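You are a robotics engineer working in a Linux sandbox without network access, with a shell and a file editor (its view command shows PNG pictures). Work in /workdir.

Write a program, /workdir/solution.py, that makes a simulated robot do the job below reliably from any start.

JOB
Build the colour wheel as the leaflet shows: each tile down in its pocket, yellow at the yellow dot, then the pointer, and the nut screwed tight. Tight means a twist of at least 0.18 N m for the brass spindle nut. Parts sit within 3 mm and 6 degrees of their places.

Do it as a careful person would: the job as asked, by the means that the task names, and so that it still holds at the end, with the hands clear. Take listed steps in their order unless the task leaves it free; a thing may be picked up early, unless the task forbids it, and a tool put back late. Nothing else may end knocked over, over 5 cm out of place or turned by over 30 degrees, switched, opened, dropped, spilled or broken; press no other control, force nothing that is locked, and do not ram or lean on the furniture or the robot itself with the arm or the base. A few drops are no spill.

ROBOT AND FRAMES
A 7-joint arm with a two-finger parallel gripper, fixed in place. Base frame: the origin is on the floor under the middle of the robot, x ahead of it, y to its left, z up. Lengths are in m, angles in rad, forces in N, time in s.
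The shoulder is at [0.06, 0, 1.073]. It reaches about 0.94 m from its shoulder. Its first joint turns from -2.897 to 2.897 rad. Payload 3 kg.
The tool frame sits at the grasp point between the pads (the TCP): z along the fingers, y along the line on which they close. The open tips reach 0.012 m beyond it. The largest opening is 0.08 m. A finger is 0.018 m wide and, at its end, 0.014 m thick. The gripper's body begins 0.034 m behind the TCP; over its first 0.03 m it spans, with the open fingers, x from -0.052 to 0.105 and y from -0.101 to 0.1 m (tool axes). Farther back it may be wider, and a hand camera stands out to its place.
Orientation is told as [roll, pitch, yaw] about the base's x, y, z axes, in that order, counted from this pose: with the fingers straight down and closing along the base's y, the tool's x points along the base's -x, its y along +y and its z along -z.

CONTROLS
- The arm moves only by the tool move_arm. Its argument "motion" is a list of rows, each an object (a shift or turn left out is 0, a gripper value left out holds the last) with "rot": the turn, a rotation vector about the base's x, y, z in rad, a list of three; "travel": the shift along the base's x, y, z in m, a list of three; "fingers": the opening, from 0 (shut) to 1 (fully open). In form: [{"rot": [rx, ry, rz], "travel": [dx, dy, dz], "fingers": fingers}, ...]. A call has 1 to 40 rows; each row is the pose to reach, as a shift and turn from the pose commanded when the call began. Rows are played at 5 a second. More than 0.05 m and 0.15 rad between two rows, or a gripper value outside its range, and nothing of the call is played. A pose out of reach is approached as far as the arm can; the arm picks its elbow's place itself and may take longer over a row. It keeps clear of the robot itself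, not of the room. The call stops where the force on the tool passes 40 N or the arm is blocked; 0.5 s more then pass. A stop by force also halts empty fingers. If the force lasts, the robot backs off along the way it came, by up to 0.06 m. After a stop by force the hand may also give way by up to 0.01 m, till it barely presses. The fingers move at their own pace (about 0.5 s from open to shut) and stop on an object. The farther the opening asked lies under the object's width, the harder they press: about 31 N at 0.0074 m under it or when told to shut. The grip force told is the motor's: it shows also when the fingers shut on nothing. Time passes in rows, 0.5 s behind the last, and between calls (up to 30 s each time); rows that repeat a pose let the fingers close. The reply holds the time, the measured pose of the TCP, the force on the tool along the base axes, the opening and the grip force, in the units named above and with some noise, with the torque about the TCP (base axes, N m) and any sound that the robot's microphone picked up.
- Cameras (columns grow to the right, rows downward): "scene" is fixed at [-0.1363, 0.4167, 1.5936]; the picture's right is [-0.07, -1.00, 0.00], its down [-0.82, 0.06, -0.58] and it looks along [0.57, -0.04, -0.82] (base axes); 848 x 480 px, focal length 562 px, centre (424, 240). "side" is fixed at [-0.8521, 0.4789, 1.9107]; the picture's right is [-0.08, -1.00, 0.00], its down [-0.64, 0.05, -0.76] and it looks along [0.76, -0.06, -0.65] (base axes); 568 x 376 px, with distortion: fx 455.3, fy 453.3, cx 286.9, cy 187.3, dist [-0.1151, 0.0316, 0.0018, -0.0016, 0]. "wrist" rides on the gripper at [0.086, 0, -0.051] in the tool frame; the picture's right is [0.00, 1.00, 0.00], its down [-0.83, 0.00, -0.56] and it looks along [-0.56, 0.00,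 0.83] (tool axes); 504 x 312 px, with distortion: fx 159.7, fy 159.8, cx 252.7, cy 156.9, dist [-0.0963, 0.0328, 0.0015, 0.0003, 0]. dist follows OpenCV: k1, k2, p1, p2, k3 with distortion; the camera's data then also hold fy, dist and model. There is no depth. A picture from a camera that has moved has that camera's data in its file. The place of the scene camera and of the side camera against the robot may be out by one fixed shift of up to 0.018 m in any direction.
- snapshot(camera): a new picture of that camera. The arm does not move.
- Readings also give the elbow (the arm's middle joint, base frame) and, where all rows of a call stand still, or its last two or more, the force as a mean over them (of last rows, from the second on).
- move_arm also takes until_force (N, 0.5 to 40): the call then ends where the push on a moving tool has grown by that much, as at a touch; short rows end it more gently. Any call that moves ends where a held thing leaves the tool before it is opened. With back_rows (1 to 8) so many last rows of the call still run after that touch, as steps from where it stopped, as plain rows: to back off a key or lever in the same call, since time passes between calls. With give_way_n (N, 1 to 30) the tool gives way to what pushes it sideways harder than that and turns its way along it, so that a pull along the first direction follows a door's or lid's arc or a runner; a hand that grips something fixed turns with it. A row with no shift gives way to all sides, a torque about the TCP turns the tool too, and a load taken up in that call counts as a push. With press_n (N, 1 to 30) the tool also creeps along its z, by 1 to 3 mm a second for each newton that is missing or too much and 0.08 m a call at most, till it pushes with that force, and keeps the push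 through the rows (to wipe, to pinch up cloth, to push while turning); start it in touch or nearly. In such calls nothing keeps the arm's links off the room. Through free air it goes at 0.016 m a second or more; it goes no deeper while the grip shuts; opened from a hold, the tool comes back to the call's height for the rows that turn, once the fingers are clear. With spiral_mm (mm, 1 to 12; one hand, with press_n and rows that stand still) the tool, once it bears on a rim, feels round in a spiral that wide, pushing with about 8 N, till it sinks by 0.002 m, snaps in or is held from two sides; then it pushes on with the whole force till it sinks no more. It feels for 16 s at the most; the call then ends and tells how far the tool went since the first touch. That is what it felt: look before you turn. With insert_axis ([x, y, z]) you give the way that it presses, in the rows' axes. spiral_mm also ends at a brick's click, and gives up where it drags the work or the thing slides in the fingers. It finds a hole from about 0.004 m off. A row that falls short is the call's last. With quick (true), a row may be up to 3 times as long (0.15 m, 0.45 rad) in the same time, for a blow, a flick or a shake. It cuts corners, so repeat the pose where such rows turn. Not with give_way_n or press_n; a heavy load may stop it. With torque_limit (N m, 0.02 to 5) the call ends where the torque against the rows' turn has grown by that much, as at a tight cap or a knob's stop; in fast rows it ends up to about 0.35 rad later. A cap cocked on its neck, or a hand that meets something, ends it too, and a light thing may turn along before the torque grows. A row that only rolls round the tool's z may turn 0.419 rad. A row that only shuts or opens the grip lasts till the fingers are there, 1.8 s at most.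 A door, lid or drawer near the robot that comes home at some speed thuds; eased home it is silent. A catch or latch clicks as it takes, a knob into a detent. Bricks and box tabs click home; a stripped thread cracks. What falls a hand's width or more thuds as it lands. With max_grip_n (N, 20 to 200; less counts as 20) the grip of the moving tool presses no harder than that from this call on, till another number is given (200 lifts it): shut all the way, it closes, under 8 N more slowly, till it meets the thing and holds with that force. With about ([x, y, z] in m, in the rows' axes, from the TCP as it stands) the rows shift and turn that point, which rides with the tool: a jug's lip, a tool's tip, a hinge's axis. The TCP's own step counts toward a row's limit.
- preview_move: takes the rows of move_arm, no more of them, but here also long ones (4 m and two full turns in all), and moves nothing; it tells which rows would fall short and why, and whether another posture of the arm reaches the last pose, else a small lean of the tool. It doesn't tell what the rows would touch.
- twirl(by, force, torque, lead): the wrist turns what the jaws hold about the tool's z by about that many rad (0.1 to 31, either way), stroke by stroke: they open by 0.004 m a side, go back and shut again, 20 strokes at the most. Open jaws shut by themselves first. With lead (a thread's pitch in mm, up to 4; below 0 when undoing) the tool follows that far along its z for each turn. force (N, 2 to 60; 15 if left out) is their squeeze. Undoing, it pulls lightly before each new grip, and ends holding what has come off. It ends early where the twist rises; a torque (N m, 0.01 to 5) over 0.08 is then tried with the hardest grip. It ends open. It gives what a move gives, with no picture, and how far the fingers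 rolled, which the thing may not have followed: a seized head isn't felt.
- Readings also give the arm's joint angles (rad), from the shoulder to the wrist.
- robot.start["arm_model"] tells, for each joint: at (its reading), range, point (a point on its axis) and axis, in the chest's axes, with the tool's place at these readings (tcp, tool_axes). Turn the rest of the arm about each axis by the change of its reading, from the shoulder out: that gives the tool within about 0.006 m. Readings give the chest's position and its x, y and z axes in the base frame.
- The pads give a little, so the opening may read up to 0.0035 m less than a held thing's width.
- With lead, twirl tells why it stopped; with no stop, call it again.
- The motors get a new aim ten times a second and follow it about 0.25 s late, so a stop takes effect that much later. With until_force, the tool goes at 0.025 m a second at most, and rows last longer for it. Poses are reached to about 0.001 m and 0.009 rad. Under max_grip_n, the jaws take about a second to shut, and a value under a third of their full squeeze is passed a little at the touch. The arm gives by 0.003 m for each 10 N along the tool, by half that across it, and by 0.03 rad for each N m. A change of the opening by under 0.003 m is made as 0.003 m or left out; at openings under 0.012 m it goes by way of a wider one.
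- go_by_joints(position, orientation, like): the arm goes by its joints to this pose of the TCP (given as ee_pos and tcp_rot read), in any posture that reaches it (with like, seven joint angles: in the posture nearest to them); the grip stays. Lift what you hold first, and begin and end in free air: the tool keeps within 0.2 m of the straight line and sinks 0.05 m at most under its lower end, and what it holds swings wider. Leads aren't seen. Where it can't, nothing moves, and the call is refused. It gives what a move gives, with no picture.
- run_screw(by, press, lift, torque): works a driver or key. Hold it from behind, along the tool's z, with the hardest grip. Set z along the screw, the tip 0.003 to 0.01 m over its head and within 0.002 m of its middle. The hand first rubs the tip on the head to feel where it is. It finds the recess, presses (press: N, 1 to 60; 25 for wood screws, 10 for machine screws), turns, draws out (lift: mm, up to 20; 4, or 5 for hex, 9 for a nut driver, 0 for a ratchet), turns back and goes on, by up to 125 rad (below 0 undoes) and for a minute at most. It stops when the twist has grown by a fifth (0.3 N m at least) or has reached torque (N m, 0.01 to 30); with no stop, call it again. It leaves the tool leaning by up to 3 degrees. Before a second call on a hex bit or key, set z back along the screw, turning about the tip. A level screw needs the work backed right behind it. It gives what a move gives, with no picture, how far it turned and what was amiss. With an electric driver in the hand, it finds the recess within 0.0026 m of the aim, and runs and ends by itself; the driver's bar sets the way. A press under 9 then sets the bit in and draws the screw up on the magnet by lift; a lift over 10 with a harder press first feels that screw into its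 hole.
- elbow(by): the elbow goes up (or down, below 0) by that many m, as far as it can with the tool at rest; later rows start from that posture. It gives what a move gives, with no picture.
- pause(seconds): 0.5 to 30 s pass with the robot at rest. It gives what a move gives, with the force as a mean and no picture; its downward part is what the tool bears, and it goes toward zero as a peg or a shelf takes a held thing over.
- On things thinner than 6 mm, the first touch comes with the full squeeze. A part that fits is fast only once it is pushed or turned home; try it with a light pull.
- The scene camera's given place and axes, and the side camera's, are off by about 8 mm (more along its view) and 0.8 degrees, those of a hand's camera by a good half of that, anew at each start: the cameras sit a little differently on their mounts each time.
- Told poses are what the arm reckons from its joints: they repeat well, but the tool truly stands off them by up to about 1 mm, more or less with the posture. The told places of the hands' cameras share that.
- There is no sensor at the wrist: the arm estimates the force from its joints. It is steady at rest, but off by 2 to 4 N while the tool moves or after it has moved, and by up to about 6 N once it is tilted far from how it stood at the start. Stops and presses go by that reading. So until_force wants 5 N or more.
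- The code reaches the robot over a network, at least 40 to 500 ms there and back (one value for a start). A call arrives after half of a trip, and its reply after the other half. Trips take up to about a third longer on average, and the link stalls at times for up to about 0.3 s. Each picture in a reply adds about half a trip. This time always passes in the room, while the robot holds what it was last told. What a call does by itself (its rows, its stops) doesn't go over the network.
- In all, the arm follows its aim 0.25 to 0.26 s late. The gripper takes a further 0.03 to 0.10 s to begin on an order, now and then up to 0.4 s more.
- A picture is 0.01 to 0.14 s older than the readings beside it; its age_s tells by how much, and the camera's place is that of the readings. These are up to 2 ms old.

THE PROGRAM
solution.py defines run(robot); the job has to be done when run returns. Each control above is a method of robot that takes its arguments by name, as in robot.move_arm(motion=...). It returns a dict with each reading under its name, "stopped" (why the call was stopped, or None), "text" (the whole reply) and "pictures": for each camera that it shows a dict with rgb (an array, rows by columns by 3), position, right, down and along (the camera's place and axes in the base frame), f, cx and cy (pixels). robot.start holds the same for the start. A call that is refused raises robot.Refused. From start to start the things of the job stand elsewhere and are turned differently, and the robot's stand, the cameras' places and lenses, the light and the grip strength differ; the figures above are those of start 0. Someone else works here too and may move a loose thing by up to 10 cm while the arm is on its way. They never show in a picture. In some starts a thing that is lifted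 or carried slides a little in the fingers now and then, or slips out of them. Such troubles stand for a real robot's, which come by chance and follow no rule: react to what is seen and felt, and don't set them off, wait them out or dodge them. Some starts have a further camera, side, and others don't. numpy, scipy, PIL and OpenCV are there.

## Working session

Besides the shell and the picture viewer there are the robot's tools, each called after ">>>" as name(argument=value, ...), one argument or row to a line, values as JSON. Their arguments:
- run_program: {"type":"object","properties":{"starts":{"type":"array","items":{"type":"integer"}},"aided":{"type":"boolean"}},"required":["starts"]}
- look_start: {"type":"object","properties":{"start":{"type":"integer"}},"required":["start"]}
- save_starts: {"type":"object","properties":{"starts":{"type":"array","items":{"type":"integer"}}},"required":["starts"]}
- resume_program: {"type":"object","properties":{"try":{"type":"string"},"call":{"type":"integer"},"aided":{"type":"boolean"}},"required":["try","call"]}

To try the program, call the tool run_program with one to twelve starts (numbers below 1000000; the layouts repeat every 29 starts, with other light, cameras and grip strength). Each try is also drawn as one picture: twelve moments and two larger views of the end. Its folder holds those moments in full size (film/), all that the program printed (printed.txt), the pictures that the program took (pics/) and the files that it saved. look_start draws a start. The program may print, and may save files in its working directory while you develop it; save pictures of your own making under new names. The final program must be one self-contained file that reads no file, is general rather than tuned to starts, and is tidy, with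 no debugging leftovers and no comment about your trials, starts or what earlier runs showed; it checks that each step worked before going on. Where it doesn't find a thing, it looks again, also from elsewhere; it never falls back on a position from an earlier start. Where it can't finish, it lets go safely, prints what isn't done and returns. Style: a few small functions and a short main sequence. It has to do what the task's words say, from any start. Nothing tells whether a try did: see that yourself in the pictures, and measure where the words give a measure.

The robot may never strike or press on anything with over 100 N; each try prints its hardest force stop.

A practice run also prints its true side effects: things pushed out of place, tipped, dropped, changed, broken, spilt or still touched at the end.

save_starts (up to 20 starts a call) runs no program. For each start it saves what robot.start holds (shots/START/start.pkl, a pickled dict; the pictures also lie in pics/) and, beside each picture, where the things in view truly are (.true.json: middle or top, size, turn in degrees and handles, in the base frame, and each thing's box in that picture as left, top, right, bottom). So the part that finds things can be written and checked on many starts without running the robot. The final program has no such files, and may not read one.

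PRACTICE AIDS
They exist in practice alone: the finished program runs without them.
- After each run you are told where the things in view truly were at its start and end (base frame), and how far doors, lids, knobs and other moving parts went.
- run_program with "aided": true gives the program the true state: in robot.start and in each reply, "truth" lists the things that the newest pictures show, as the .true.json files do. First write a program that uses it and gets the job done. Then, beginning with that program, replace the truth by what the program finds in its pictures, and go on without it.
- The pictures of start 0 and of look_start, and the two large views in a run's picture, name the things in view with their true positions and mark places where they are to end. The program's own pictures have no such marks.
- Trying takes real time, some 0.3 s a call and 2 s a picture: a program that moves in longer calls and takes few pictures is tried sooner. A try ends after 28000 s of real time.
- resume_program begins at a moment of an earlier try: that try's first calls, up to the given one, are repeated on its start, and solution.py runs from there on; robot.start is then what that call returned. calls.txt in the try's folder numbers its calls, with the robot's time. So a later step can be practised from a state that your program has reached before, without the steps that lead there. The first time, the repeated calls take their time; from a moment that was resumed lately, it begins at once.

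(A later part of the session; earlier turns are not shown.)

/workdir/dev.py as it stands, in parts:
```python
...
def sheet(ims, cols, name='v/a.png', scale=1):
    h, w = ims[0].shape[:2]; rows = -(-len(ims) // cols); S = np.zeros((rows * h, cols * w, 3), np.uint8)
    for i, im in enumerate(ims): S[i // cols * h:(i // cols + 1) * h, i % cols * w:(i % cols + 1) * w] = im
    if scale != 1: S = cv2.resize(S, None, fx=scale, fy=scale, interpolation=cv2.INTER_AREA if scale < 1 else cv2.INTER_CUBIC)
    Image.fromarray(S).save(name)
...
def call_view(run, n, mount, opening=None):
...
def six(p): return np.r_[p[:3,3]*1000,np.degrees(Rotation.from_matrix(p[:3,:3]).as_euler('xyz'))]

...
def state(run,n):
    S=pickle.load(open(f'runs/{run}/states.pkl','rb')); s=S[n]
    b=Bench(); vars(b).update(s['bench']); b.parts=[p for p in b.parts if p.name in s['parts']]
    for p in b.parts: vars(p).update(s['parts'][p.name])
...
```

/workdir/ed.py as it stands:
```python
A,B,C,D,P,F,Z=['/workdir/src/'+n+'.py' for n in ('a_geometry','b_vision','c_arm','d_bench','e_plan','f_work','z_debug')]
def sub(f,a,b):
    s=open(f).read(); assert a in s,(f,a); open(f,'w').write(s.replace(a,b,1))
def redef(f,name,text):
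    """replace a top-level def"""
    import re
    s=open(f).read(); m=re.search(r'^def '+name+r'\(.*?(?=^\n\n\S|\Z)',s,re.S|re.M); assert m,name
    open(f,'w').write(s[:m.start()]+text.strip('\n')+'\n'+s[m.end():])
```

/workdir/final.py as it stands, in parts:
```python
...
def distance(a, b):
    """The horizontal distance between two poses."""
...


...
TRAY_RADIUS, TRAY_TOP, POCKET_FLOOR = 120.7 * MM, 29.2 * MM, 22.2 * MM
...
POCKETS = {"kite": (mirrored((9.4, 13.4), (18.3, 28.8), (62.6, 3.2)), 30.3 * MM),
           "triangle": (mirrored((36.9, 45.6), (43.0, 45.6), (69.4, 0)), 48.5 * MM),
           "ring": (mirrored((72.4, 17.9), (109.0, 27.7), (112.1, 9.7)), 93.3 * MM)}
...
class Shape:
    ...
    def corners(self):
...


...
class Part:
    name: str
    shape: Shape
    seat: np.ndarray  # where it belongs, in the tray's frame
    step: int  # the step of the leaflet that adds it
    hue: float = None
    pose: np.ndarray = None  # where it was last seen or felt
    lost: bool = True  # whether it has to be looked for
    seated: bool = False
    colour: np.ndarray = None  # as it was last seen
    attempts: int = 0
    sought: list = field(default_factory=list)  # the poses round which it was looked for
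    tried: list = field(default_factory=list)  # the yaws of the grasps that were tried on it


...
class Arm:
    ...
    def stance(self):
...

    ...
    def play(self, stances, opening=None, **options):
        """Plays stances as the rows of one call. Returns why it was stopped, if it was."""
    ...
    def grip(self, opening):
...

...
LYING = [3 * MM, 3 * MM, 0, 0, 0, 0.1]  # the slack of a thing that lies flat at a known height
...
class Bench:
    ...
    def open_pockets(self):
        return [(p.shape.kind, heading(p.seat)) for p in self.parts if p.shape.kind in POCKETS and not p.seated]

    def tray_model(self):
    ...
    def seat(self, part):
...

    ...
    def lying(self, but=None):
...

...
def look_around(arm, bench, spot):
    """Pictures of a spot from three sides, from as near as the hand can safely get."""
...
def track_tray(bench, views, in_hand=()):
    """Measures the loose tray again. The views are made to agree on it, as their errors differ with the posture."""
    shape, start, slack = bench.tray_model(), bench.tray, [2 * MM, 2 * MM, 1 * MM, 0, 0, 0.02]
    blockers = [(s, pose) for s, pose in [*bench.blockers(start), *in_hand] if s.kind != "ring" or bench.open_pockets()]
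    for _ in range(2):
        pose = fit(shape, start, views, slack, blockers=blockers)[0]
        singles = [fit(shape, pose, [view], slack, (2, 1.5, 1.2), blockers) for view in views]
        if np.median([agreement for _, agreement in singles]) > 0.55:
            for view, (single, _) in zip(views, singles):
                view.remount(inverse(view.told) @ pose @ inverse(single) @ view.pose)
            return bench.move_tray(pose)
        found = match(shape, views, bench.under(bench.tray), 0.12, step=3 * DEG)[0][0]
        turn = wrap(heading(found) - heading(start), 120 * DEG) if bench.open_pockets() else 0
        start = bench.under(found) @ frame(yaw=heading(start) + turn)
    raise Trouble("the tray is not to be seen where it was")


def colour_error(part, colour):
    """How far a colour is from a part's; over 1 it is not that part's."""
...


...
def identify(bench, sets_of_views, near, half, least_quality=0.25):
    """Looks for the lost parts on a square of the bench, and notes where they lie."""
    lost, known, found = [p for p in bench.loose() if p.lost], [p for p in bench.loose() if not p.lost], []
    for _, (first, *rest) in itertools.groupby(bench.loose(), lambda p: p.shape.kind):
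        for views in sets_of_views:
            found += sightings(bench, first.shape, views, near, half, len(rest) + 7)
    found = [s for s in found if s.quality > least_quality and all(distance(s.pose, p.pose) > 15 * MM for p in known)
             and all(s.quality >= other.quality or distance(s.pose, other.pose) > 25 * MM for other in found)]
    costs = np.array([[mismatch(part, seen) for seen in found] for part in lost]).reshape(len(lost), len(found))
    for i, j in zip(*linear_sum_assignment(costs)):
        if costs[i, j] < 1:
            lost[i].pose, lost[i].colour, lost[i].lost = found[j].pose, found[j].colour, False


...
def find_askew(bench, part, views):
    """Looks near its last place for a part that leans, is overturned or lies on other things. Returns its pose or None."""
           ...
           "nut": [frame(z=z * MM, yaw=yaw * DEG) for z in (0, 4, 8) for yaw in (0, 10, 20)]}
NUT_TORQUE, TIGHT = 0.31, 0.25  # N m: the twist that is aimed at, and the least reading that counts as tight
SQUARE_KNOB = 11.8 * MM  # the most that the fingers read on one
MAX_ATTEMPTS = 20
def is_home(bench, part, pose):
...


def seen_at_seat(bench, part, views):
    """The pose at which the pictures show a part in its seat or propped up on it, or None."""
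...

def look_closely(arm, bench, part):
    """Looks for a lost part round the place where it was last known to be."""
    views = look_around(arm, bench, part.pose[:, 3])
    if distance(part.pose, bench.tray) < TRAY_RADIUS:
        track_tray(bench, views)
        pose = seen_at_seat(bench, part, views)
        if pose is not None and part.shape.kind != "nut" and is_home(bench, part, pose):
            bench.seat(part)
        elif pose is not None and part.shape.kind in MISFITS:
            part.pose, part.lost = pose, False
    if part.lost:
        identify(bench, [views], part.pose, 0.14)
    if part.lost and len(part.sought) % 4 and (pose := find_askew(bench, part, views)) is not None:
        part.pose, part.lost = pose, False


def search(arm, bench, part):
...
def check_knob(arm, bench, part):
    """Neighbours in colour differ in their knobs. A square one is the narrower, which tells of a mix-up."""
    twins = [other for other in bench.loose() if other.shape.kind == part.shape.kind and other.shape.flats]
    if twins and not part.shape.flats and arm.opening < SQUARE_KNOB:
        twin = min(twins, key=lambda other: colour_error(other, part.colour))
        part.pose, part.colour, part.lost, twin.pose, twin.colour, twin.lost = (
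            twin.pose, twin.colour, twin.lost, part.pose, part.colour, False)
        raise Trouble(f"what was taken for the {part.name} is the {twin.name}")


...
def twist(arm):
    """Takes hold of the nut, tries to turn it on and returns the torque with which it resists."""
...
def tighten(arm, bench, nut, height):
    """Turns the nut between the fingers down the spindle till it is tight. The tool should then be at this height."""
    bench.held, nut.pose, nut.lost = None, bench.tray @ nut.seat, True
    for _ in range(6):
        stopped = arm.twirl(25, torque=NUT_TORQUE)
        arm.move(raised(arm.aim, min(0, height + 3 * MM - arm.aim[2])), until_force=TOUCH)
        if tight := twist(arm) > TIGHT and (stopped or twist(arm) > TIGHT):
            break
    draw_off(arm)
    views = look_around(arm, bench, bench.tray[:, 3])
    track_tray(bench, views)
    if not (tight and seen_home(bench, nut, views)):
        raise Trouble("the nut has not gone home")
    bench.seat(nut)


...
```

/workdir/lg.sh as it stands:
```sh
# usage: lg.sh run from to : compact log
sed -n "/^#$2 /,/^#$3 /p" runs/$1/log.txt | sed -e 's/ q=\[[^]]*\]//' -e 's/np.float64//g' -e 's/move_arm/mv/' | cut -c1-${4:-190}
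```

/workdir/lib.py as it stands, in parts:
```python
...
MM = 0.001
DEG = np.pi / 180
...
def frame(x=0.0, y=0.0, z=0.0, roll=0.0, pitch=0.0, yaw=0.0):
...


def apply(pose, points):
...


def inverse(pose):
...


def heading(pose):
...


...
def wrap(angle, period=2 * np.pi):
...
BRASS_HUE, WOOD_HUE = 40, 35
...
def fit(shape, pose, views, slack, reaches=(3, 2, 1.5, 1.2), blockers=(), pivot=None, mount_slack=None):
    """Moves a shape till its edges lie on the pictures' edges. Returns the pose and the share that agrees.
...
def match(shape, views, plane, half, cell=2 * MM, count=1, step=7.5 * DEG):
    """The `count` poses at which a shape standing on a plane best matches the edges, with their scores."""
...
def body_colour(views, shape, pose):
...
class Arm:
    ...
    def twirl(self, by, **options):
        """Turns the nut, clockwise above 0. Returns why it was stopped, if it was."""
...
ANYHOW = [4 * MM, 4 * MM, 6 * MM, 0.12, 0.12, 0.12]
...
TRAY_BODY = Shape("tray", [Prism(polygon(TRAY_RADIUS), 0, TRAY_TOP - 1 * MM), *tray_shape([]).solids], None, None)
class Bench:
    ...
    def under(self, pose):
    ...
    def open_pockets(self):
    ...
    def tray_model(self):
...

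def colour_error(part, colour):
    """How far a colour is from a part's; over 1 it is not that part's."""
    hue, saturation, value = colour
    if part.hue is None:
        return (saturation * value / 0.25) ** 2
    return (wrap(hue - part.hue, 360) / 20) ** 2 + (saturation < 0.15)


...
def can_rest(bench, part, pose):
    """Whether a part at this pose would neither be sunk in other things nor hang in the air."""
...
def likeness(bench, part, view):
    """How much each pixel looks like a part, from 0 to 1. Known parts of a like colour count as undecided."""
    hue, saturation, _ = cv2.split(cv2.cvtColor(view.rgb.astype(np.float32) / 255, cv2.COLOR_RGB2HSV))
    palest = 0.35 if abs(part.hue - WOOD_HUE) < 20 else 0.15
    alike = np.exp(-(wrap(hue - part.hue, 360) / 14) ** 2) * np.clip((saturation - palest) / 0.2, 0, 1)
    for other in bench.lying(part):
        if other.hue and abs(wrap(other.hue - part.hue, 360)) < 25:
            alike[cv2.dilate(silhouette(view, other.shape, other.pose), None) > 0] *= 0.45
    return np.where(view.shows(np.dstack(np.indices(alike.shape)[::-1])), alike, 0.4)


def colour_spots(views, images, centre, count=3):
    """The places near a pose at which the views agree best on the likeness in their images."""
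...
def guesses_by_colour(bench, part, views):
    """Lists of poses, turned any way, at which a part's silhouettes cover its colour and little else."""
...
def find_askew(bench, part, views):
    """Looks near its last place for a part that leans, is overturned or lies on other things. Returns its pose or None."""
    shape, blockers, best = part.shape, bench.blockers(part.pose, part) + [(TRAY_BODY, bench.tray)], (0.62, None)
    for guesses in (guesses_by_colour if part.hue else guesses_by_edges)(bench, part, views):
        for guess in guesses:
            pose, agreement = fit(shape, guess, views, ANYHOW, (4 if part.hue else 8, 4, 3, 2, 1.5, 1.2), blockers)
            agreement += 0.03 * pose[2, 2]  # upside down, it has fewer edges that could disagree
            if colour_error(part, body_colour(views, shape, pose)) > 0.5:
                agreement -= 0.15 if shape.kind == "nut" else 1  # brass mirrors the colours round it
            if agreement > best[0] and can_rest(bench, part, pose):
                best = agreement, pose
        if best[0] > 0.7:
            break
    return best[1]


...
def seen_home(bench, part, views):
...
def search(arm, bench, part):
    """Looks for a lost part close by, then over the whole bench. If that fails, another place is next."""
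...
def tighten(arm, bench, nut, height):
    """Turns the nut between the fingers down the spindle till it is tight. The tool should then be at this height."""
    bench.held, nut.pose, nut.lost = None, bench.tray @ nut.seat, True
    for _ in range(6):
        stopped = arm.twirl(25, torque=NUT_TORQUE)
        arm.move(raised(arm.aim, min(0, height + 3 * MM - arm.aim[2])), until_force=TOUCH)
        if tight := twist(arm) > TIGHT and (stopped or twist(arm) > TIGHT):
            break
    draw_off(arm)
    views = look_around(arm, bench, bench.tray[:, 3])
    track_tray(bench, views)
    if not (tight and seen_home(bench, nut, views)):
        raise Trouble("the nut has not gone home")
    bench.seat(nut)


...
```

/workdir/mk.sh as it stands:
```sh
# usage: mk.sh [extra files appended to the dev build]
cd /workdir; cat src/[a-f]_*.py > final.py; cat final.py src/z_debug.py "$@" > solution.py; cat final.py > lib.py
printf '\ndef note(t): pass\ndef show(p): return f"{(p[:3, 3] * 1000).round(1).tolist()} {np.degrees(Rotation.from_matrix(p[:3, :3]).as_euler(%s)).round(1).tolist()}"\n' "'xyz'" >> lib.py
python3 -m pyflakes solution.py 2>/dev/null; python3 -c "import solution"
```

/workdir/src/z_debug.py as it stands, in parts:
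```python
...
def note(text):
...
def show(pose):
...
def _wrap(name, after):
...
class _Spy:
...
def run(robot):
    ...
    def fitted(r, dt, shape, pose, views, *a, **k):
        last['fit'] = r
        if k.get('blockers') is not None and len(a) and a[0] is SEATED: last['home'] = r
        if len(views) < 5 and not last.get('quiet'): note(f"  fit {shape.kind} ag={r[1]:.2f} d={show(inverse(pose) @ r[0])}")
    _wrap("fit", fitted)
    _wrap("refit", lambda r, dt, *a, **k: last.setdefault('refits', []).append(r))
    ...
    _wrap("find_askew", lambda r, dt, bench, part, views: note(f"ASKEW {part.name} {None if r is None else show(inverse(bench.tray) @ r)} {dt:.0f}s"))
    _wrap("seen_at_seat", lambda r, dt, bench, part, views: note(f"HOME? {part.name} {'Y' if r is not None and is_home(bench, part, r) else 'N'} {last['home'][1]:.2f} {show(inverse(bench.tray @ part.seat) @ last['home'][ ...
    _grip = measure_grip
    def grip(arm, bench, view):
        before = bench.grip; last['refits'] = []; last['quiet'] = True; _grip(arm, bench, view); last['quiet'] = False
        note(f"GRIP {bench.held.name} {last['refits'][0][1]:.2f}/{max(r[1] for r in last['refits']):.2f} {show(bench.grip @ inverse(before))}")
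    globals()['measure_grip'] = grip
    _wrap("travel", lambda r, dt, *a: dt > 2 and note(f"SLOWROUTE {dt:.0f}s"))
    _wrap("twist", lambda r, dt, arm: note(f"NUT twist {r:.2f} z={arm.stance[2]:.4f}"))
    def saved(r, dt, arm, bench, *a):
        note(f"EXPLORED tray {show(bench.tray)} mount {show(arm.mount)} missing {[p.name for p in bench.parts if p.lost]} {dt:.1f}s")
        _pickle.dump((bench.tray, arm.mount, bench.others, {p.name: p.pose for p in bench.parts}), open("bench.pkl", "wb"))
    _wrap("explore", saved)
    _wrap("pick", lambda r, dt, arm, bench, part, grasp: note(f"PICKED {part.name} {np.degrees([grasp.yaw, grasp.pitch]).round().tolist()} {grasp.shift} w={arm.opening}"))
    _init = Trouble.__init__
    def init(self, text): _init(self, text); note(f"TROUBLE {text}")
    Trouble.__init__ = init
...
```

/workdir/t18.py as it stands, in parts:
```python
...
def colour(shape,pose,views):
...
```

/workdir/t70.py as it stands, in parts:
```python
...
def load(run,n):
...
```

```bash
cd /workdir; python3 - <<'E'
import glob,re
for f in sorted(glob.glob('runs/*/log.txt')):
    out=[]
    for l in open(f):
        if re.match(r'#\d+ twirl',l):
            by=re.search(r"'by': ([-\d.]+)",l)[1]; z=float(re.search(r'p=\[[^,]*, [^,]*, ([\d.]+)',l)[1]); ro=re.search(r"'fingers rolled': ([-\d.]+), 'strokes': (\d+)",l)
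            st=re.search(r'STOP (.*?) \{',l); st='' if not st else 'T' if 'asked for' in st[1] else '<'+st[1][:50]+'>'
            out.append(f"{'U' if by[0]=='-' else ''}{float(ro[1]):.1f}/{ro[2]}{st}")
        if l.startswith('NUT twist'): out.append('('+l.split()[2]+')')
    if out: print(f.split('/')[1][1:].replace('start',''),' '.join(out)[:250])
E
grep -E "twirl|TROUBLE|STATE|HOME\? nut" runs/025_start42/log.txt | sed -n '/twirl/,$p' | sed -E 's/ q=\[[^]]*\]//; s/ t=[0-9.]+//; s/ p=\[[^,]*, [^,]*, / z=[/; s/ r=\[[^]]*\]//; s/ F=\[[^]]*\]//; s/the twist at the wrist //' | cut -c1-150 | tail -32 | grep -v "rose to"
```

```text
12_17 18.7/7 15.7/6 8.4/9 0.8/2T
12_22 19.2/7 15.7/6 7.0/5T
16_2 19.7/7 (-0.05) 16.6/6 (0.15) 1.8/4T (-0.08) 4.2/5T (0.33)
16_4 18.7/7 (-0.18) 16.6/6 (-0.06) 2.5/4T (-0.15) 4.3/5T (-0.04) 0.0/2T (0.33)
16_6 19.4/7 (-0.12) 16.4/6 (0.05) 2.4/4T (-0.18) 4.2/5T (0.33)
16_7 19.0/7 (-0.01) 16.6/6 (0.00) 2.0/3T (0.13) 0.0/2T (0.33)
16_8 19.2/7 (-0.07) 16.4/6 (-0.10) 5.5/4T (0.33)
17_1 18.7/7 (0.03) 15.4/6 (0.09) 3.7/4T (0.31)
17_11 18.0/7 (0.00) 18.7/7 (-0.15) 0.8/2T (0.31)
17_26 18.2/7 (-0.13) 15.4/6 (-0.08) 4.2/4T (0.31)
17_3 18.9/7 (-0.12) 15.5/6 (-0.03) 3.3/3T (0.31)
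17_9 19.2/7 (-0.09) 15.5/6 (-0.06) 7.2/7 (0.31)
18_0 19.4/7 (0.05) 15.5/6 (0.00) 2.2/3T (0.31)
18_10 19.4/7 (0.06) 15.4/6 (0.01) 2.5/3T (0.31)
18_12 18.7/7 (-0.01) 15.5/6 (-0.03) 3.1/4T (0.31)
18_13 19.7/7 (-0.03) 15.5/6 (0.15) 2.1/3T (-0.07) 0.7/2T (0.31)
18_14 18.9/7 (0.00) 15.5/6 (-0.18) 3.7/4T (0.31)
18_15 18.2/7 (0.13) 18.5/7 (0.09) 0.8/2T (0.31)
18_16 18.9/7 (0.02) 15.4/6 (0.02) 3.0/4T (0.31)
18_5 19.0/7 (-0.09) 15.5/6 (-0.14) 3.6/4T (0.31)
19_18 19.2/7 (0.10) 15.5/6 (0.01) 2.5/3T (0.17) 0.8/3T (0.31)
19_19 18.9/7 (0.02) 15.5/6 (0.07) 3.0/5T (0.31)
19_20 18.7/7 (0.03) 18.5/7 (-0.03) 1.0/2T (0.31)
19_21 18.0/7 (0.17) 15.5/6 (-0.06) 4.6/4T (0.31)
19_22 19.2/7 (0.02) 15.5/6 (-0.05) 3.0/4T (0.31)
19_23 19.4/7 (0.06) 15.5/6 (-0.03) 2.5/3T (0.31)
19_45 18.9/7 (0.16) 15.4/6 (0.02) 3.1/4T (0.31)
22_46 18.7/7 (0.11) 15.5/6 (-0.16) 3.0/4T (0.31)
22_50 18.0/7 (0.30) U-18.0/6 U-9.5/7 U-4.9/2<it has come off its thread and is still held> 20.6/7 (-0.09) 15.5/6 (-0.06) 1.5/3T (0.31)
22_51 19.2/7 (-0.11) 15.5/6 (0.08) 3.0/4T (0.31)
22_53 18.7/7 (0.20) 15.4/6 (-0.06) 3.7/4T (0.31)
23_30 19.0/7 (0.31) (-0.03) 15.5/6 (0.31) (-0.01) 2.9/4T (0.31)
23_31 19.7/7 (-0.06) 18.1/8T (0.31)
24_34 19.0/7 (0.08) 15.5/6 (0.09) 3.5/4T (0.31)
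24_36 19.0/7 (-0.13) 15.5/6 (-0.07) 2.9/4T (0.31)
24_37 19.2/7 (0.09) 15.4/6 (0.07) 3.0/4T (0.31)
25_35 19.4/7 (0.03) 15.4/6 (0.06) 2.5/3T (0.31)
25_38 19.2/7 (-0.08) 15.5/6 (-0.08) 3.0/4T (0.31)
25_40 18.5/7 (-0.11) 15.5/6 (-0.04) 3.7/4T (0.31)
25_41 19.4/7 (0.05) 17.9/8T (0.31)
25_42 19.2/7 (0.07) 18.1/8T (0.16) 1.7/3T (0.12) 2.4/3T (0.12) 1.8/3T (0.14) 2.4/3T (0.09) 5.1/7T (0.13) 3.3/3T (0.13) 2.4/3T (0.22) 2.4/3T (0.09) 0.8/2T (-0.02) 3.5/4T (0.13) 5.1/7T (-0.17) 5.5/4T (0.31)
25_43 19.4/7 (-0.15) 15.5/6 (0.11) 2.5/3T (0.31)
25_44 17.6/7 (0.00) 15.5/6 (0.05) 4.5/4T (0.31)
25_47 19.2/7 (0.09) 15.5/6 (-0.11) 2.5/3T (-0.05) 0.6/3T (0.31)
25_48 18.9/7 (0.19) 15.5/6 (-0.02) 2.5/3T (0.31)
25_49 18.2/7 (0.05) 15.4/6 (-0.01) 4.2/4T (0.16) 7.2/5T (0.31)
25_52 19.4/7 (0.05) 15.5/6 (-0.14) 2.2/3T (0.31)
TROUBLE the nut has not gone home
STATE 533 nut try 2
HOME? nut Y 0.93 [-0.2, -0.2, -0.1] [0.1, 0.1, 0.2]
STATE 545 nut try 4
TROUBLE the nut has not gone home
STATE 588 nut try 5
HOME? nut Y 0.92 [-0.3, -0.1, -0.2] [0.1, 0.4, -0.9]
STATE 600 violet triangle tile try 2
STATE 606 violet triangle tile try 3
STATE 619 green triangle tile try 2
STATE 626 red ring tile try 4
STATE 632 blue ring tile try 2
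STATE 638 yellow ring tile try 2
STATE 644 pointer try 4
STATE 656 blue kite tile try 3
STATE 668 violet triangle tile try 4
STATE 694 green triangle tile try 3
STATE 708 blue kite tile try 4
STATE 720 nut try 12
HOME? nut Y 0.90 [-0.1, -0.0, -0.2] [0.2, 0.1, -0.9]
```

```bash
cd /workdir; python3 - <<'E'
import glob,re
def g(l): return float(re.search(r'Tz=([-\d.]+)',l)[1]), float(re.search(r' w=([-\d.]+)',l)[1])*1000, float(re.search(r' r=\[[^,]*, [^,]*, ([-\d.]+)',l)[1]), float(re.search(r' t=([\d.]+)',l)[1])
for f in sorted(glob.glob('runs/02[345]*/log.txt')):
    L=[l for l in open(f) if l[0]=='#' and 'snap' not in l]; out=[]; T=False
    for i,l in enumerate(L):
        if 'twirl' in l: T='STOP' in l
        if 'torque_limit' in l and T:
            a,b=g(L[i-1]),g(l); out.append(f"[{a[0]:.2f}>{b[0]:.2f} w{a[1]:.1f}>{b[1]:.1f} {a[2]-b[2]:.2f}{'S' if 'STOP' in l else ''}]")
    if out: print(f.split('/')[1][1:].replace('start',''),' '.join(out))
E
grep -n "fit tray" runs/025_start42/log.txt | sed -n '/d=.*\[0.0, 0.0, -\?[1-9]/p' | cut -c1-100; grep -n "^STATE 5[0-9][0-9]" runs/025_start42/log.txt; grep -c . runs/025_start42/calls.txt; ls runs/025_start42
```

```text
23_30 [-0.09>-0.10 w27.3>27.3 0.00S]
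23_31 [0.29>0.32 w28.0>28.0 0.01S]
24_34 [0.29>0.23 w27.8>27.6 0.01S]
24_36 [0.03>-0.04 w27.3>27.3 0.03S]
24_37 [0.03>-0.11 w27.3>27.3 0.00S]
25_35 [0.00>-0.04 w27.7>27.7 -0.00S]
25_38 [0.29>0.20 w27.5>27.5 0.00S]
25_40 [0.20>0.00 w27.2>27.2 0.01S]
25_41 [0.06>0.11 w27.6>27.6 0.00S]
25_42 [-0.01>0.15 w27.7>29.1 0.19] [0.13>0.25 w27.7>29.1 0.19] [0.05>0.17 w27.6>29.1 0.19] [0.02>0.16 w27.6>29.1 0.19] [0.19>0.28 w27.7>29.1 0.19] [0.01>0.14 w27.6>29.1 0.20] [0.05>0.18 w27.7>29.1 0.19] [0.00>0.22 w27.6>29.1 0.19] [0.07>0.16 w27.6>29.1 0.20] [0.16>0.14 w27.6>29.1 0.20] [0.14>0.27 w27.7>29.1 0.20] [0.40>0.23 w27.6>29.1 0.20] [-0.05>0.02 w27.6>27.6 0.00S]
25_43 [0.46>0.31 w27.4>27.4 0.00S]
25_44 [0.36>0.19 w27.4>27.4 0.01S]
25_47 [0.04>-0.01 w28.2>29.1 0.19] [-0.01>-0.26 w27.5>27.5 0.00S]
25_48 [0.04>0.00 w27.4>27.4 0.01S]
25_49 [0.00>0.16 w27.9>28.8 0.19] [-0.17>-0.20 w27.4>27.4 0.00S]
25_52 [0.15>0.16 w27.6>27.6 0.01S]
1729:  fit tray ag=0.94 d=[-0.0, 0.0, -0.1] [0.0, 0.0, -2.4]
1374:STATE 533 nut try 2
1471:STATE 545 nut try 4
1526:STATE 588 nut try 5
744
bench.pkl
calls.txt
film
film.png
log.txt
pics
printed.txt
solution.py
states.pkl
```

```bash
cd /workdir; python3 - <<'E'
import glob,re
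def g(l): return float(re.search(r'Tz=([-\d.]+)',l)[1]), float(re.search(r' w=([-\d.]+)',l)[1])*1000, float(re.search(r' r=\[[^,]*, [^,]*, ([-\d.]+)',l)[1]), float(re.search(r' t=([\d.]+)',l)[1])
loose=[]
for f in sorted(glob.glob('runs/*/log.txt')):
    L=[l for l in open(f) if l[0]=='#' and 'snap' not in l]; out=[]; T=False
    for i,l in enumerate(L):
        if 'twirl' in l: T='STOP' in l
        if 'torque_limit' in l and 'STOP' not in l:
            a,b=g(L[i-1]),g(l)
            if T: out.append(f"[{a[0]:.2f}>{b[0]:.2f} w{a[1]:.1f}>{b[1]:.1f} {a[2]-b[2]:.2f}]")
            else: loose.append(round(b[1]-a[1],1))
    if out and '42' not in f: print(f.split('/')[1][1:].replace('start',''),' '.join(out))
print(sorted(loose))
E
```

```text
16_2 [0.11>0.03 w29.2>27.8 0.20]
16_4 [0.07>-0.08 w29.1>28.0 0.20] [-0.16>-0.20 w28.8>27.4 0.19]
16_6 [0.04>-0.14 w29.0>27.8 0.20]
16_7 [-0.21>-0.08 w28.7>27.3 0.19]
18_13 [0.13>0.06 w27.4>28.8 0.19]
19_18 [0.17>0.34 w27.4>27.4 0.19]
25_47 [0.04>-0.01 w28.2>29.1 0.19]
25_49 [0.00>0.16 w27.9>28.8 0.19]
[-0.9, -0.8, -0.2, 0.0, 0.0, 0.0, 0.0, 0.0, 0.0, 0.0, 0.0, 0.0, 0.0, 0.0, 0.0, 0.0, 0.0, 0.0, 0.0, 0.0, 0.0, 0.0, 0.0, 0.0, 0.0, 0.0, 0.0, 0.0, 0.0, 0.0, 0.0, 0.0, 0.0, 0.0, 0.0, 0.0, 0.0, 0.0, 0.0, 0.0, 0.0, 0.0, 0.0, 0.0, 0.0, 0.0, 0.0, 0.0, 0.0, 0.0, 0.0, 0.0, 0.0, 0.0, 0.0, 0.0, 0.0, 0.0, 0.0, 0.0, 0.0, 0.0, 0.0, 0.0, 0.0, 0.0, 0.0, 0.0, 0.0, 0.0, 0.0, 0.0, 0.0, 0.0, 0.0, 0.0, 0.0, 0.0, 0.0, 0.0, 0.0, 0.0, 0.0, 0.0, 0.0, 0.0, 0.0, 0.0]
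```

```bash
cd /workdir; cat > t86.py <<'E'
from dev import *
def trial(run,n_state,snaps,seat=()):
    b,part,s=state(run,n_state); vs=[call_view(run,n,s['mount']) for n in snaps]
    shape,start,slack=b.tray_model(),b.tray,[2*MM,2*MM,1*MM,0,0,0.02]
    blockers=[(s_,p) for s_,p in b.blockers(start) if s_.kind!='ring' or b.open_pockets()]
    t=time.time(); p,a=fit(shape,start,vs,slack,blockers=blockers); print(run,'plain',round(a,2),six(inverse(start)@p).round(1)[[0,1,5]],round(time.time()-t,2))
    for yaw in (-6,-3,3,6):
        p,a=fit(shape,start@frame(yaw=yaw*DEG),vs,slack,blockers=blockers); print('  yaw',yaw,round(a,2),six(inverse(start)@p).round(1)[[0,1,5]])
    p,a=fit(shape,start,vs,5*np.array(slack),(8,6,4,3,2,1.5,1.2),blockers=blockers); print('  wide',round(a,2),six(inverse(start)@p).round(1)[[0,1,5]])
    t=time.time(); f,sc=match(shape,vs,start,0.02,1*MM,step=1.5*DEG)[0]; f=f@frame(yaw=wrap(heading(f)-heading(start),120*DEG)+heading(start)-heading(f))
    p,a=fit(shape,f,vs,slack,blockers=blockers); print('  match',round(sc,2),six(inverse(start)@f).round(1)[[0,1,5]],round(a,2),six(inverse(start)@p).round(1)[[0,1,5]],round(time.time()-t,2))
import re
def snaps_after(run,n,k): return [int(l.split()[0][1:]) for l in open(f'runs/{run}/log.txt') if 'snap wrist' in l and int(l.split()[0][1:])>n][:k]
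S=sorted(pickle.load(open('runs/025_start35/states.pkl','rb'))); print(S)
trial('025_start35',max(k for k in S if k<220),[227])
trial('025_start35',228,snaps_after('025_start35',228,3))
for n in (533,545,588,600,720): trial('025_start42',n,snaps_after('025_start42',n,3))
E
python3 t86.py
```

```text
[40, 58, 77, 94, 109, 126, 143, 162, 179, 194, 209, 228, 235, 247, 266, 274, 286, 301, 324, 331, 345, 362, 371, 383, 402, 419, 427, 433, 448, 460, 477, 492, 508, 526, 544, 547, 566, 584, 607, 621, 644]
025_start35 plain 0.79 [-2.  -1.6  1.9] 0.02
  yaw -6 0.79 [-2.  -1.7 -5.7]
  yaw -3 0.92 [-2.  -1.7 -1.4]
  yaw 3 0.81 [-2.  -1.7  2. ]
  yaw 6 0.78 [-2.  -1.6  6.4]
  wide 0.92 [-2.1 -1.8 -1.3]
  match 0.47 [ -3.   -2.  -31.5] 0.86 [ -2.   -1.7 -31.3] 1.08
025_start35 plain 0.83 [-0.1  0.3  1.5] 0.07
  yaw -6 0.97 [-0.2  0.3 -3. ]
  yaw -3 0.97 [-0.2  0.3 -3. ]
  yaw 3 0.85 [-0.1  0.3  2.7]
  yaw 6 0.86 [-0.1  0.3  6.1]
  wide 0.97 [-0.2  0.3 -3. ]
  match 0.74 [-1. -0. 57.] 0.95 [-0.2  0.3 57. ] 1.13
025_start42 plain 0.83 [-0.2 -0.  -0.1] 0.05
  yaw -6 0.65 [-0.2 -0.1 -6.2]
  yaw -3 0.74 [-0.2 -0.  -2.7]
  yaw 3 0.75 [-0.2 -0.1  2.7]
  yaw 6 0.63 [-0.2 -0.   6.3]
  wide 0.83 [-0.2 -0.1 -0.1]
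  match 0.91 [ 0.  -0.   1.5] 0.83 [-0.2 -0.  -0.1] 1.15
025_start42 plain 0.75 [-2.2 -0.9 -0.6] 0.08
  yaw -6 0.85 [-2.3 -0.9 -3.3]
  yaw -3 0.84 [-2.3 -0.9 -3.2]
  yaw 3 0.64 [-2.2 -0.9  3.3]
  yaw 6 0.68 [-2.2 -0.9  6.8]
  wide 0.84 [-2.3 -0.9 -3.3]
  match 0.9 [-2.  -1.   1.5] 0.75 [-2.2 -0.9 -0.6] 1.24
025_start42 plain 0.73 [-0.1  0.1 -0. ] 0.05
  yaw -6 0.73 [-0.1  0.1 -5.3]
  yaw -3 0.83 [-0.1  0.1 -2.7]
  yaw 3 0.73 [-0.1  0.   0. ]
  yaw 6 0.66 [-0.1  0.1  7.3]
  wide 0.83 [-0.1  0.1 -2.7]
  match 0.9 [0.  0.  1.5] 0.73 [-0.1  0.1 -0. ] 1.1
025_start42 plain 0.98 [ 0.2  0.  -0. ] 0.08
  yaw -6 0.97 [ 0.2  0.  -6.1]
  yaw -3 0.97 [ 0.2  0.1 -3. ]
  yaw 3 0.96 [0.2 0.  3. ]
  yaw 6 0.96 [0.2 0.1 6.1]
  wide 0.98 [ 0.2  0.  -0. ]
  match 0.81 [ 1.  0. -3.] 0.96 [ 0.2  0.1 -3. ] 1.15
025_start42 plain 0.74 [-1.7  0.8  0. ] 0.05
  yaw -6 0.74 [-1.7  0.8 -5.4]
  yaw -3 0.83 [-1.8  0.8 -2.6]
  yaw 3 0.75 [-1.7  0.8  0.1]
  yaw 6 0.67 [-1.6  0.8  7.2]
  wide 0.83 [-1.8  0.8 -2.7]
  match 0.91 [-2.   1.   1.5] 0.75 [-1.7  0.8  0.1] 1.13
```

```bash
cd /workdir; cat > e16.py <<'E'
from ed import *
sub(A,'''    hue: float = None
''','''    hue: float = None  # as the kit has it at first, then as it looks in this light
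''')
sub(A,'''    colour: np.ndarray = None  # as it was last seen
''','')
sub(D,'''            lost[i].pose, lost[i].colour, lost[i].lost = found[j].pose, found[j].colour, False
''','''            if lost[i].pose is None and found[j].kind in POCKETS:
                lost[i].hue = found[j].colour[0]
            lost[i].pose, lost[i].lost = found[j].pose, False
''')
sub(F,'''        twin = min(twins, key=lambda other: colour_error(other, part.colour))
        part.pose, part.colour, part.lost, twin.pose, twin.colour, twin.lost = (
            twin.pose, twin.colour, twin.lost, part.pose, part.colour, False)
''','''        twin = min(twins, key=lambda other: abs(wrap(other.hue - part.hue, 360)))
        part.pose, part.lost, twin.pose, twin.lost = twin.pose, twin.lost, part.pose, False
''')
sub(D,'''        return [(p.shape.kind, heading(p.seat)) for p in self.parts if p.shape.kind in POCKETS and not p.seated]
''','''        covered = [p for p in self.lying() if distance(p.pose, self.tray @ p.seat) < 10 * MM]
        return [(p.shape.kind, heading(p.seat)) for p in self.parts if p.shape.kind in POCKETS and p not in covered]
''')
sub(D,'''        pose = fit(shape, start, views, slack, blockers=blockers)[0]
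''','''        fits = [fit(shape, start @ frame(yaw=yaw * DEG), views, slack, blockers=blockers) for yaw in range(-12, 13, 3)]
        pose = max(fits, key=lambda fitted: fitted[1] - 0.4 * abs(wrap(heading(fitted[0]) - heading(start))))[0]
''')
redef(F,'look_closely','''def look_closely(arm, bench, part):
    """Looks for a lost part round the place where it was last known to be."""
    views, poses = look_around(arm, bench, part.pose[:, 3]), []
    if distance(part.pose, bench.tray) < TRAY_RADIUS:
        track_tray(bench, views)
        if (pose := seen_at_seat(bench, part, views)) is not None:
            if part.shape.kind != "nut" and is_home(bench, part, pose):
                return bench.seat(part)
            poses.append(pose)
    if not poses or part.shape.kind in POCKETS:
        identify(bench, [views], part.pose, 0.14)
        if part.lost and len(part.sought) % 4 and (pose := find_askew(bench, part, views)) is not None:
            poses.append(pose)
    if part.lost and poses:
        part.pose, part.lost = poses[-1], False
''')
redef(F,'twist','''def resists(arm):
    """Takes hold of the nut and tries to turn it on. A tight one stops the wrist, or the fingers ride over its corners."""
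    loose = arm.opening
    arm.grip(0)
    width = arm.opening
    stopped = arm.play(arm.aim - np.outer(np.arange(1, 21), 0.01 * np.eye(6)[5]), torque_limit=NUT_TORQUE)
    is_tight = "torque" in (stopped or "") or abs(arm.opening - width) > 0.5 * MM
    arm.grip(loose)
    return is_tight
''')
sub(F,'''        if tight := twist(arm) > TIGHT and (stopped or twist(arm) > TIGHT):
''','''        if tight := "torque" in (stopped or "") and resists(arm):
''')
sub(F,'''NUT_TORQUE, TIGHT = 0.31, 0.25  # N m: the twist that is aimed at, and the least reading that counts as tight
''','''NUT_TORQUE = 0.31  # N m: well over what counts as tight, but short of turning the tray
''')
sub(Z,'''    _wrap("twist", lambda r, dt, arm: note(f"NUT twist {r:.2f} z={arm.stance[2]:.4f}"))''','''    _wrap("resists", lambda r, dt, arm: note(f"NUT resists {r} z={arm.stance[2]:.4f}"))
    _track = track_tray
    def track(bench, *a):
        before = bench.tray; last['quiet'] = True
        try: _track(bench, *a)
        finally: last['quiet'] = False
        d = inverse(before) @ bench.tray
        note(("TRAY" if np.linalg.norm(d[:3, 3]) > 1.5 * MM or abs(heading(d)) > DEG else "  tray") + f" {show(d)}")
    globals()['track_tray'] = track''')
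sub(Z,'''        if len(views) < 5 and not last.get('quiet'): note(f"  fit {shape.kind} ag={r[1]:.2f} d={show(inverse(pose) @ r[0])}")
''','''        if len(views) < 5 and not last.get('quiet') and a[0] is LYING: note(f"  fit {shape.kind} ag={r[1]:.2f} d={show(inverse(pose) @ r[0])}")
''')
E
python3 e16.py; sh mk.sh; grep -h "twirl" runs/*/log.txt | grep -o "STOP [^{]*" | sort | uniq -c; grep -h "torque_limit" runs/*/log.txt | grep -o "STOP [^{]*" | sed -E 's/[0-9.]+/N/g' | sort | uniq -c; grep -E "twirl" runs/017_start9/log.txt | tail -1 | cut -c1-330; grep -n "open_pockets\|\.colour" final.py
```

```text
      1 STOP it has come off its thread and is still held 
     67 STOP the twist at the wrist rose to the torque asked for 
     47 STOP stopped in row N: the torque grew by the amount asked; the commanded pose is now the measured one 
#432 twirl 0 {'by': 25, 'lead': 1.25, 'torque': 0.31} t=923.8 p=[0.4385, 0.3592, 0.8277] r=[-0.007, 0.005, 0.093] F=[-0.1, -1.0, -0.2] Tz=0.05 w=0.0462 q=[1.1, 0.38, -0.32, 2.31, 0.24, 0.49, 0.5]  {'fingers rolled': 7.156, 'strokes': 7}
192:def tray_shape(open_pockets):
196:    for kind, angle in open_pockets:
199:    if not open_pockets:  # only its tiles show how a full tray is turned
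731:    def open_pockets(self):
736:        return tray_shape(self.open_pockets())
851:    blockers = [(s, pose) for s, pose in [*bench.blockers(start), *in_hand] if s.kind != "ring" or bench.open_pockets()]
861:        turn = wrap(heading(found) - heading(start), 120 * DEG) if bench.open_pockets() else 0
895:    return min(1, 0.6 * colour_error(part, seen.colour) + 1.15 * (1 - seen.quality) + (seen.kind != part.shape.kind))
910:                lost[i].hue = found[j].colour[0]
```

```bash
cd /workdir; python3 - <<'E'
from ed import *
sub(F,'''    for _ in range(6):
        stopped = arm.twirl(25, torque=NUT_TORQUE)
''','''    for count in range(6):
        should_be_tight = "torque" in (arm.twirl(25, torque=NUT_TORQUE) or "") or count > 3
''')
sub(F,'''        if tight := "torque" in (stopped or "") and resists(arm):
''','''        if tight := should_be_tight and resists(arm):
''')
E
sh mk.sh; cat > t87.py <<'E'
from dev import *
def snaps_after(run,n,k): return [int(l.split()[0][1:]) for l in open(f'runs/{run}/log.txt') if 'snap wrist' in l and int(l.split()[0][1:])>n][:k]
def trial(run,n,snaps):
    b,part,s=state(run,n); vs=[call_view(run,n,s['mount']) for n in snaps]; t0=b.tray
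    track_tray(b,vs); print(run,n,six(inverse(t0)@b.tray).round(1)[[0,1,5]],len(b.open_pockets()),[p.name for p in b.parts if p.pose is not None and distance(p.pose,b.tray)<0.11 and not seen_home(b,p,vs)])
    return b,part,vs
trial('025_start35',228,snaps_after('025_start35',228,3))
for n in (533,545,588,600,720): trial('025_start42',n,snaps_after('025_start42',n,3))
run='025_start39'
S=pickle.load(open(f'runs/{run}/states.pkl','rb')); n=min(k for k in S if k>=294)
b,part,vs=trial(run,n,snaps_after(run,n,3)); print(part.name,part.colour)
part.hue=part.colour[0]
print(six(inverse(b.tray@part.seat)@seen_at_seat(b,part,vs)).round(1))
p=find_askew(b,part,vs); print(p is not None and six(inverse(b.tray@part.seat)@p).round(1))
E
python3 t87.py; grep -n "^PICKED violet ring" -B3 -A14 runs/025_start39/log.txt | grep -v "fit " | sed -E 's/ q=\[[^]]*\]//; s/ t=[0-9.]+//' | cut -c1-170; sh lg.sh 025_start39 288 294 | grep -v "fit "
```

```text
025_start35 228 [-0.2  0.3 -3. ] 7 []
025_start42 533 [-0.2 -0.  -0.1] 0 []
025_start42 545 [-2.3 -0.9 -3.3] 0 []
025_start42 588 [-0.1  0.1 -2.7] 0 []
025_start42 600 [ 0.1  0.1 -2.7] 0 []
025_start42 720 [-1.8  0.8 -2.6] 0 []
025_start39 295 [ 0.3 -0.6 -0.1] 8 ['violet ring tile']
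violet ring tile [287.69229126   0.55714273   0.68627453]
[ 1.7  0.   3.3  0.2 -9.9 -1.2]
False
701-#283 move_arm 1 {'until_force': 8} p=[0.3064, 0.6979, 0.7681] r=[-0.002, -0.003, 0.333] F=[0.5, 1.5, 0.8] Tz=0.07 w=0.037  
702-#284 move_arm 1  p=[0.3063, 0.6977, 0.7679] r=[-0.002, -0.003, 0.333] F=[0.5, 1.5, 0.8] Tz=0.07 w=0.0128  
703-#285 move_arm 4  p=[0.3067, 0.697, 0.8272] r=[-0.002, -0.002, 0.333] F=[1.2, 0.0, -0.3] Tz=-0.1 w=0.0128  
704:PICKED violet ring tile [180.0, 0.0] 0 w=0.0128
705-#286 move_arm 19  p=[0.4073, 0.2617, 0.8298] r=[-0.002, 0.0, 0.782] F=[0.9, 1.2, 1.3] Tz=0.15 w=0.013  
706-SLOWROUTE 3s
707-#287 snap wrist
#288 mv 1  t=652.6 p=[0.4059, 0.2618, 0.8297] r=[-0.007, -0.007, 0.855] F=[-0.8, 2.2, 0.2] Tz=0.03 w=0.013  
#289 mv 2  t=653.9 p=[0.4064, 0.2616, 0.8029] r=[-0.007, -0.007, 0.855] F=[1.2, 1.5, 1.3] Tz=0.04 w=0.013  
#290 mv 4  t=655.5 p=[0.4063, 0.2614, 0.797] r=[-0.005, -0.007, 0.855] F=[0.4, 0.4, 4.3] Tz=0.04 w=0.013  
#291 mv 3  t=657.0 p=[0.4081, 0.2631, 0.7943] r=[-0.005, -0.007, 0.853] F=[2.8, 2.6, 7.4] Tz=-0.02 w=0.013  
#292 mv 1  t=658.6 p=[0.4081, 0.2632, 0.7943] r=[-0.005, -0.007, 0.853] F=[-1.3, 1.4, 0.8] Tz=-0.03 w=0.0229  
#293 mv 3  t=660.1 p=[0.4065, 0.2616, 0.831] r=[-0.002, -0.003, 0.853] F=[0.2, 1.3, 0.2] Tz=0.1 w=0.0229  
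#294 snap wrist
```

```bash
cd /workdir; cat > t88.py <<'E'
from dev import *
def snaps_after(run,n,k): return [int(l.split()[0][1:]) for l in open(f'runs/{run}/log.txt') if 'snap wrist' in l and int(l.split()[0][1:])>n][:k]
run='025_start39'; n=295
b,part,s=state(run,n); vs=[call_view(run,k,s['mount']) for k in snaps_after(run,n,3)]; track_tray(b,vs)
part.hue=part.colour[0]; true=seen_at_seat(b,part,vs); print(body_colour(vs,part.shape,true),can_rest(b,part,true))
images=[likeness(b,part,v) for v in vs]
for spot in colour_spots(vs,images,b.under(part.pose)): print((apply(inverse(true),spot)*1000).round())
blockers=b.blockers(part.pose,part)+[(TRAY_BODY,b.tray)]
for gs in guesses_by_colour(b,part,vs):
    print(len(gs),[(round(r[1],2),six(inverse(true)@r[0]).round().astype(int).tolist()) for r in sorted((fit(part.shape,g,vs,ANYHOW,(4,4,3,2,1.5,1.2),blockers) for g in gs),key=lambda r:-r[1])[:3]])
sheet([v.rgb for v in vs]+[np.uint8(np.dstack([i]*3)*255) for i in images],3)
E
rm -f v/a.png; python3 t88.py
```

```text
[292.15908813   0.54489154   0.63333333] True
[-2. -6. 11.]
[-44. -10.  12.]
[-228.   14.   81.]
16 [(np.float64(0.52), [3, -1, 7, 69, -33, -52]), (np.float64(0.5), [4, 2, 5, 85, 55, -60]), (np.float64(0.48), [5, 0, 2, -85, -27, 122])]
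4 [(np.float64(0.52), [-6, -14, -4, -59, 29, -1]), (np.float64(0.46), [-11, -11, -5, -70, 32, -21]), (np.float64(0.42), [5, 0, 4, 84, 29, -62])]
0 []
```

View /workdir/v/a.png

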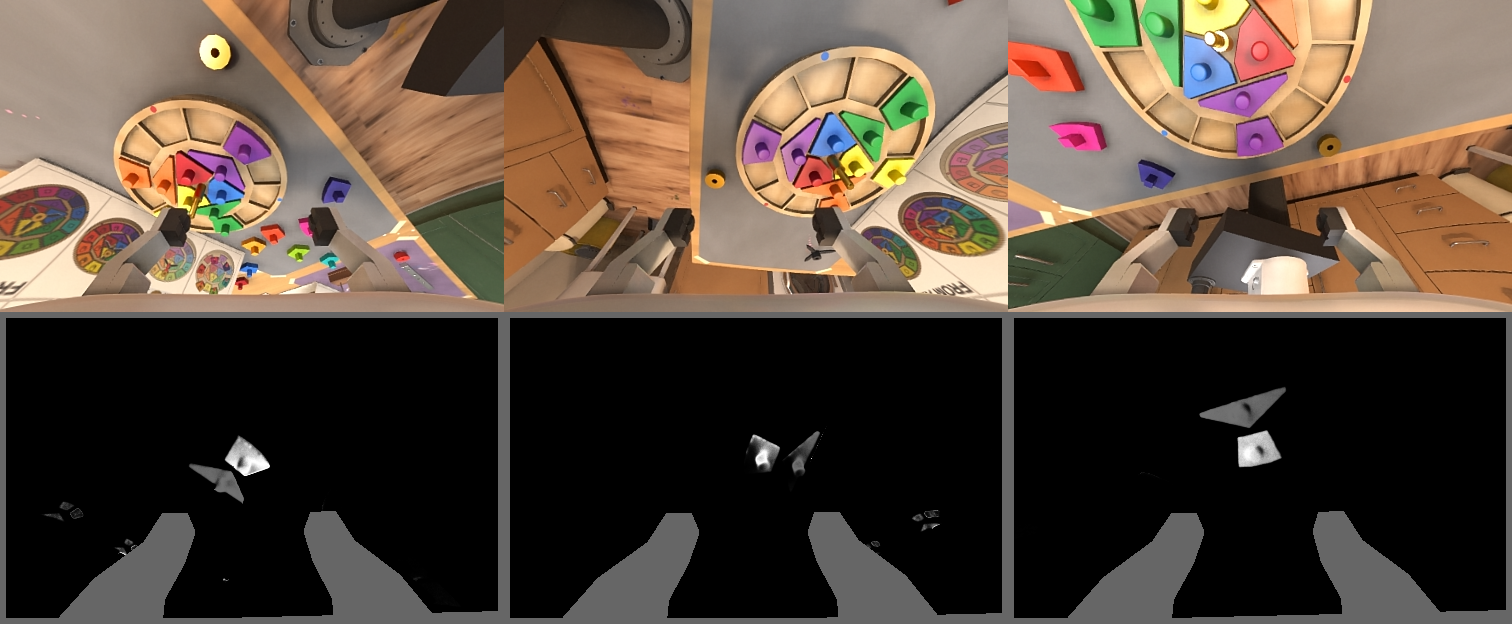

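```bash
cd /workdir; python3 - <<'E'
from ed import *
sub(D,'''    palest = 0.35 if abs(part.hue - WOOD_HUE) < 20 else 0.15
    alike = np.exp(-(wrap(hue - part.hue, 360) / 14) ** 2) * np.clip((saturation - palest) / 0.2, 0, 1)
    for other in bench.lying(part):
        if other.hue and abs(wrap(other.hue - part.hue, 360)) < 25:
''','''    palest, spread = 0.35 if abs(part.hue - WOOD_HUE) < 20 else 0.15, hue_spread(part)
    alike = np.exp(-(wrap(hue - part.hue, 360) / spread) ** 2) * np.clip((saturation - palest) / 0.2, 0, 1)
    for other in bench.lying(part):
        if other.hue is not None and abs(wrap(other.hue - part.hue, 360)) < 1.8 * spread:
''')
sub(D,'''def colour_error(part, colour):''','''def hue_spread(part):
    """By how many degrees a part's hue may vary. The warm colours lie closer together than the others."""
    return 14 if abs(wrap(part.hue - WOOD_HUE, 360)) < 55 else 20


def colour_error(part, colour):''')
sub(D,'''(wrap(hue - part.hue, 360) / 20) ** 2''','''(0.7 * wrap(hue - part.hue, 360) / hue_spread(part)) ** 2''')
sub(D,'''    for guesses in (guesses_by_colour if part.hue else guesses_by_edges)(bench, part, views):
        for guess in guesses:
            pose, agreement = fit(shape, guess, views, ANYHOW, (4 if part.hue else 8, 4, 3, 2, 1.5, 1.2), blockers)
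''','''    method, reach = (guesses_by_edges, 8) if part.hue is None else (guesses_by_colour, 4)
    for guesses in method(bench, part, views):
        for guess in guesses:
            pose, agreement = fit(shape, guess, views, ANYHOW, (reach, 4, 3, 2, 1.5, 1.2), blockers)
''')
E
sh mk.sh; cat > t89.py <<'E'
from dev import *
import re
from multiprocessing import Pool
def cases():
    for f in sorted(glob.glob('runs/02[345]*/log.txt')):
        run=f.split('/')[1]; seen=set()
        for l in open(f):
            if l.startswith('STATE'): n=int(l.split()[1]); snaps=[]
            if 'snap wrist' in l and 'n' in dir(): snaps.append(int(l.split()[0][1:]))
            if l.startswith('ASKEW') and 'pointer' not in l:
                key=re.sub(r' \d+s','',l)
                if key not in seen: seen.add(key); yield run,n,snaps[:3],l.strip()
def one(c):
    cv2.setNumThreads(1); run,n,snaps,l=c
    b,part,s=state(run,n); vs=[call_view(run,k,s['mount']) for k in snaps]
    for p in b.parts[:18]:
        if p.colour is not None: p.hue=p.colour[0]
    if distance(part.pose,b.tray)<TRAY_RADIUS: track_tray(b,vs)
    p=find_askew(b,part,vs)
    old=np.array([float(x) for x in re.findall(r'-?\d+\.\d',l)])
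    new=None if p is None else six(inverse(b.tray)@p)
    same=new is not None and len(old)==6 and abs(new[:3]-old[:3]).max()<3
    return None if same else f"{run} {n} {l[6:]} -> {None if new is None else new.round().astype(int).tolist()}"
with Pool(2) as P:
    k=0
    for r in P.imap(one,list(cases())):
        k+=1
        if r: print(r,flush=True)
print(k)
E
timeout 570 python3 t89.py
```

```text
023_start32 596 nut None 23s -> None
023_start33 510 nut None 23s -> [-88, -42, 48, -86, -78, 52]
023_start33 548 nut [184.0, -158.5, 64.7] [-11.8, -73.1, -103.3] 23s -> [-88, -42, 49, -89, -63, 55]
025_start35 228 red ring tile [-54.3, -76.7, 21.7] [-0.6, -1.9, -125.0] 13s -> [-48, -81, 22, 0, -1, -120]
025_start35 266 red ring tile [-49.8, -87.7, 28.5] [-0.1, -0.4, -125.3] 12s -> [-42, -91, 29, 0, 0, -121]
025_start35 324 blue ring tile [-48.7, 79.5, 26.8] [10.5, 1.7, 120.0] 11s -> [-55, 75, 27, 10, 1, 125]
025_start35 362 blue ring tile [-47.7, 80.2, 26.2] [9.6, 1.4, 119.7] 9s -> [-54, 76, 26, 10, 2, 124]
025_start39 295 violet ring tile None 24s -> [-95, 0, 26, 1, -11, 178]
32
```

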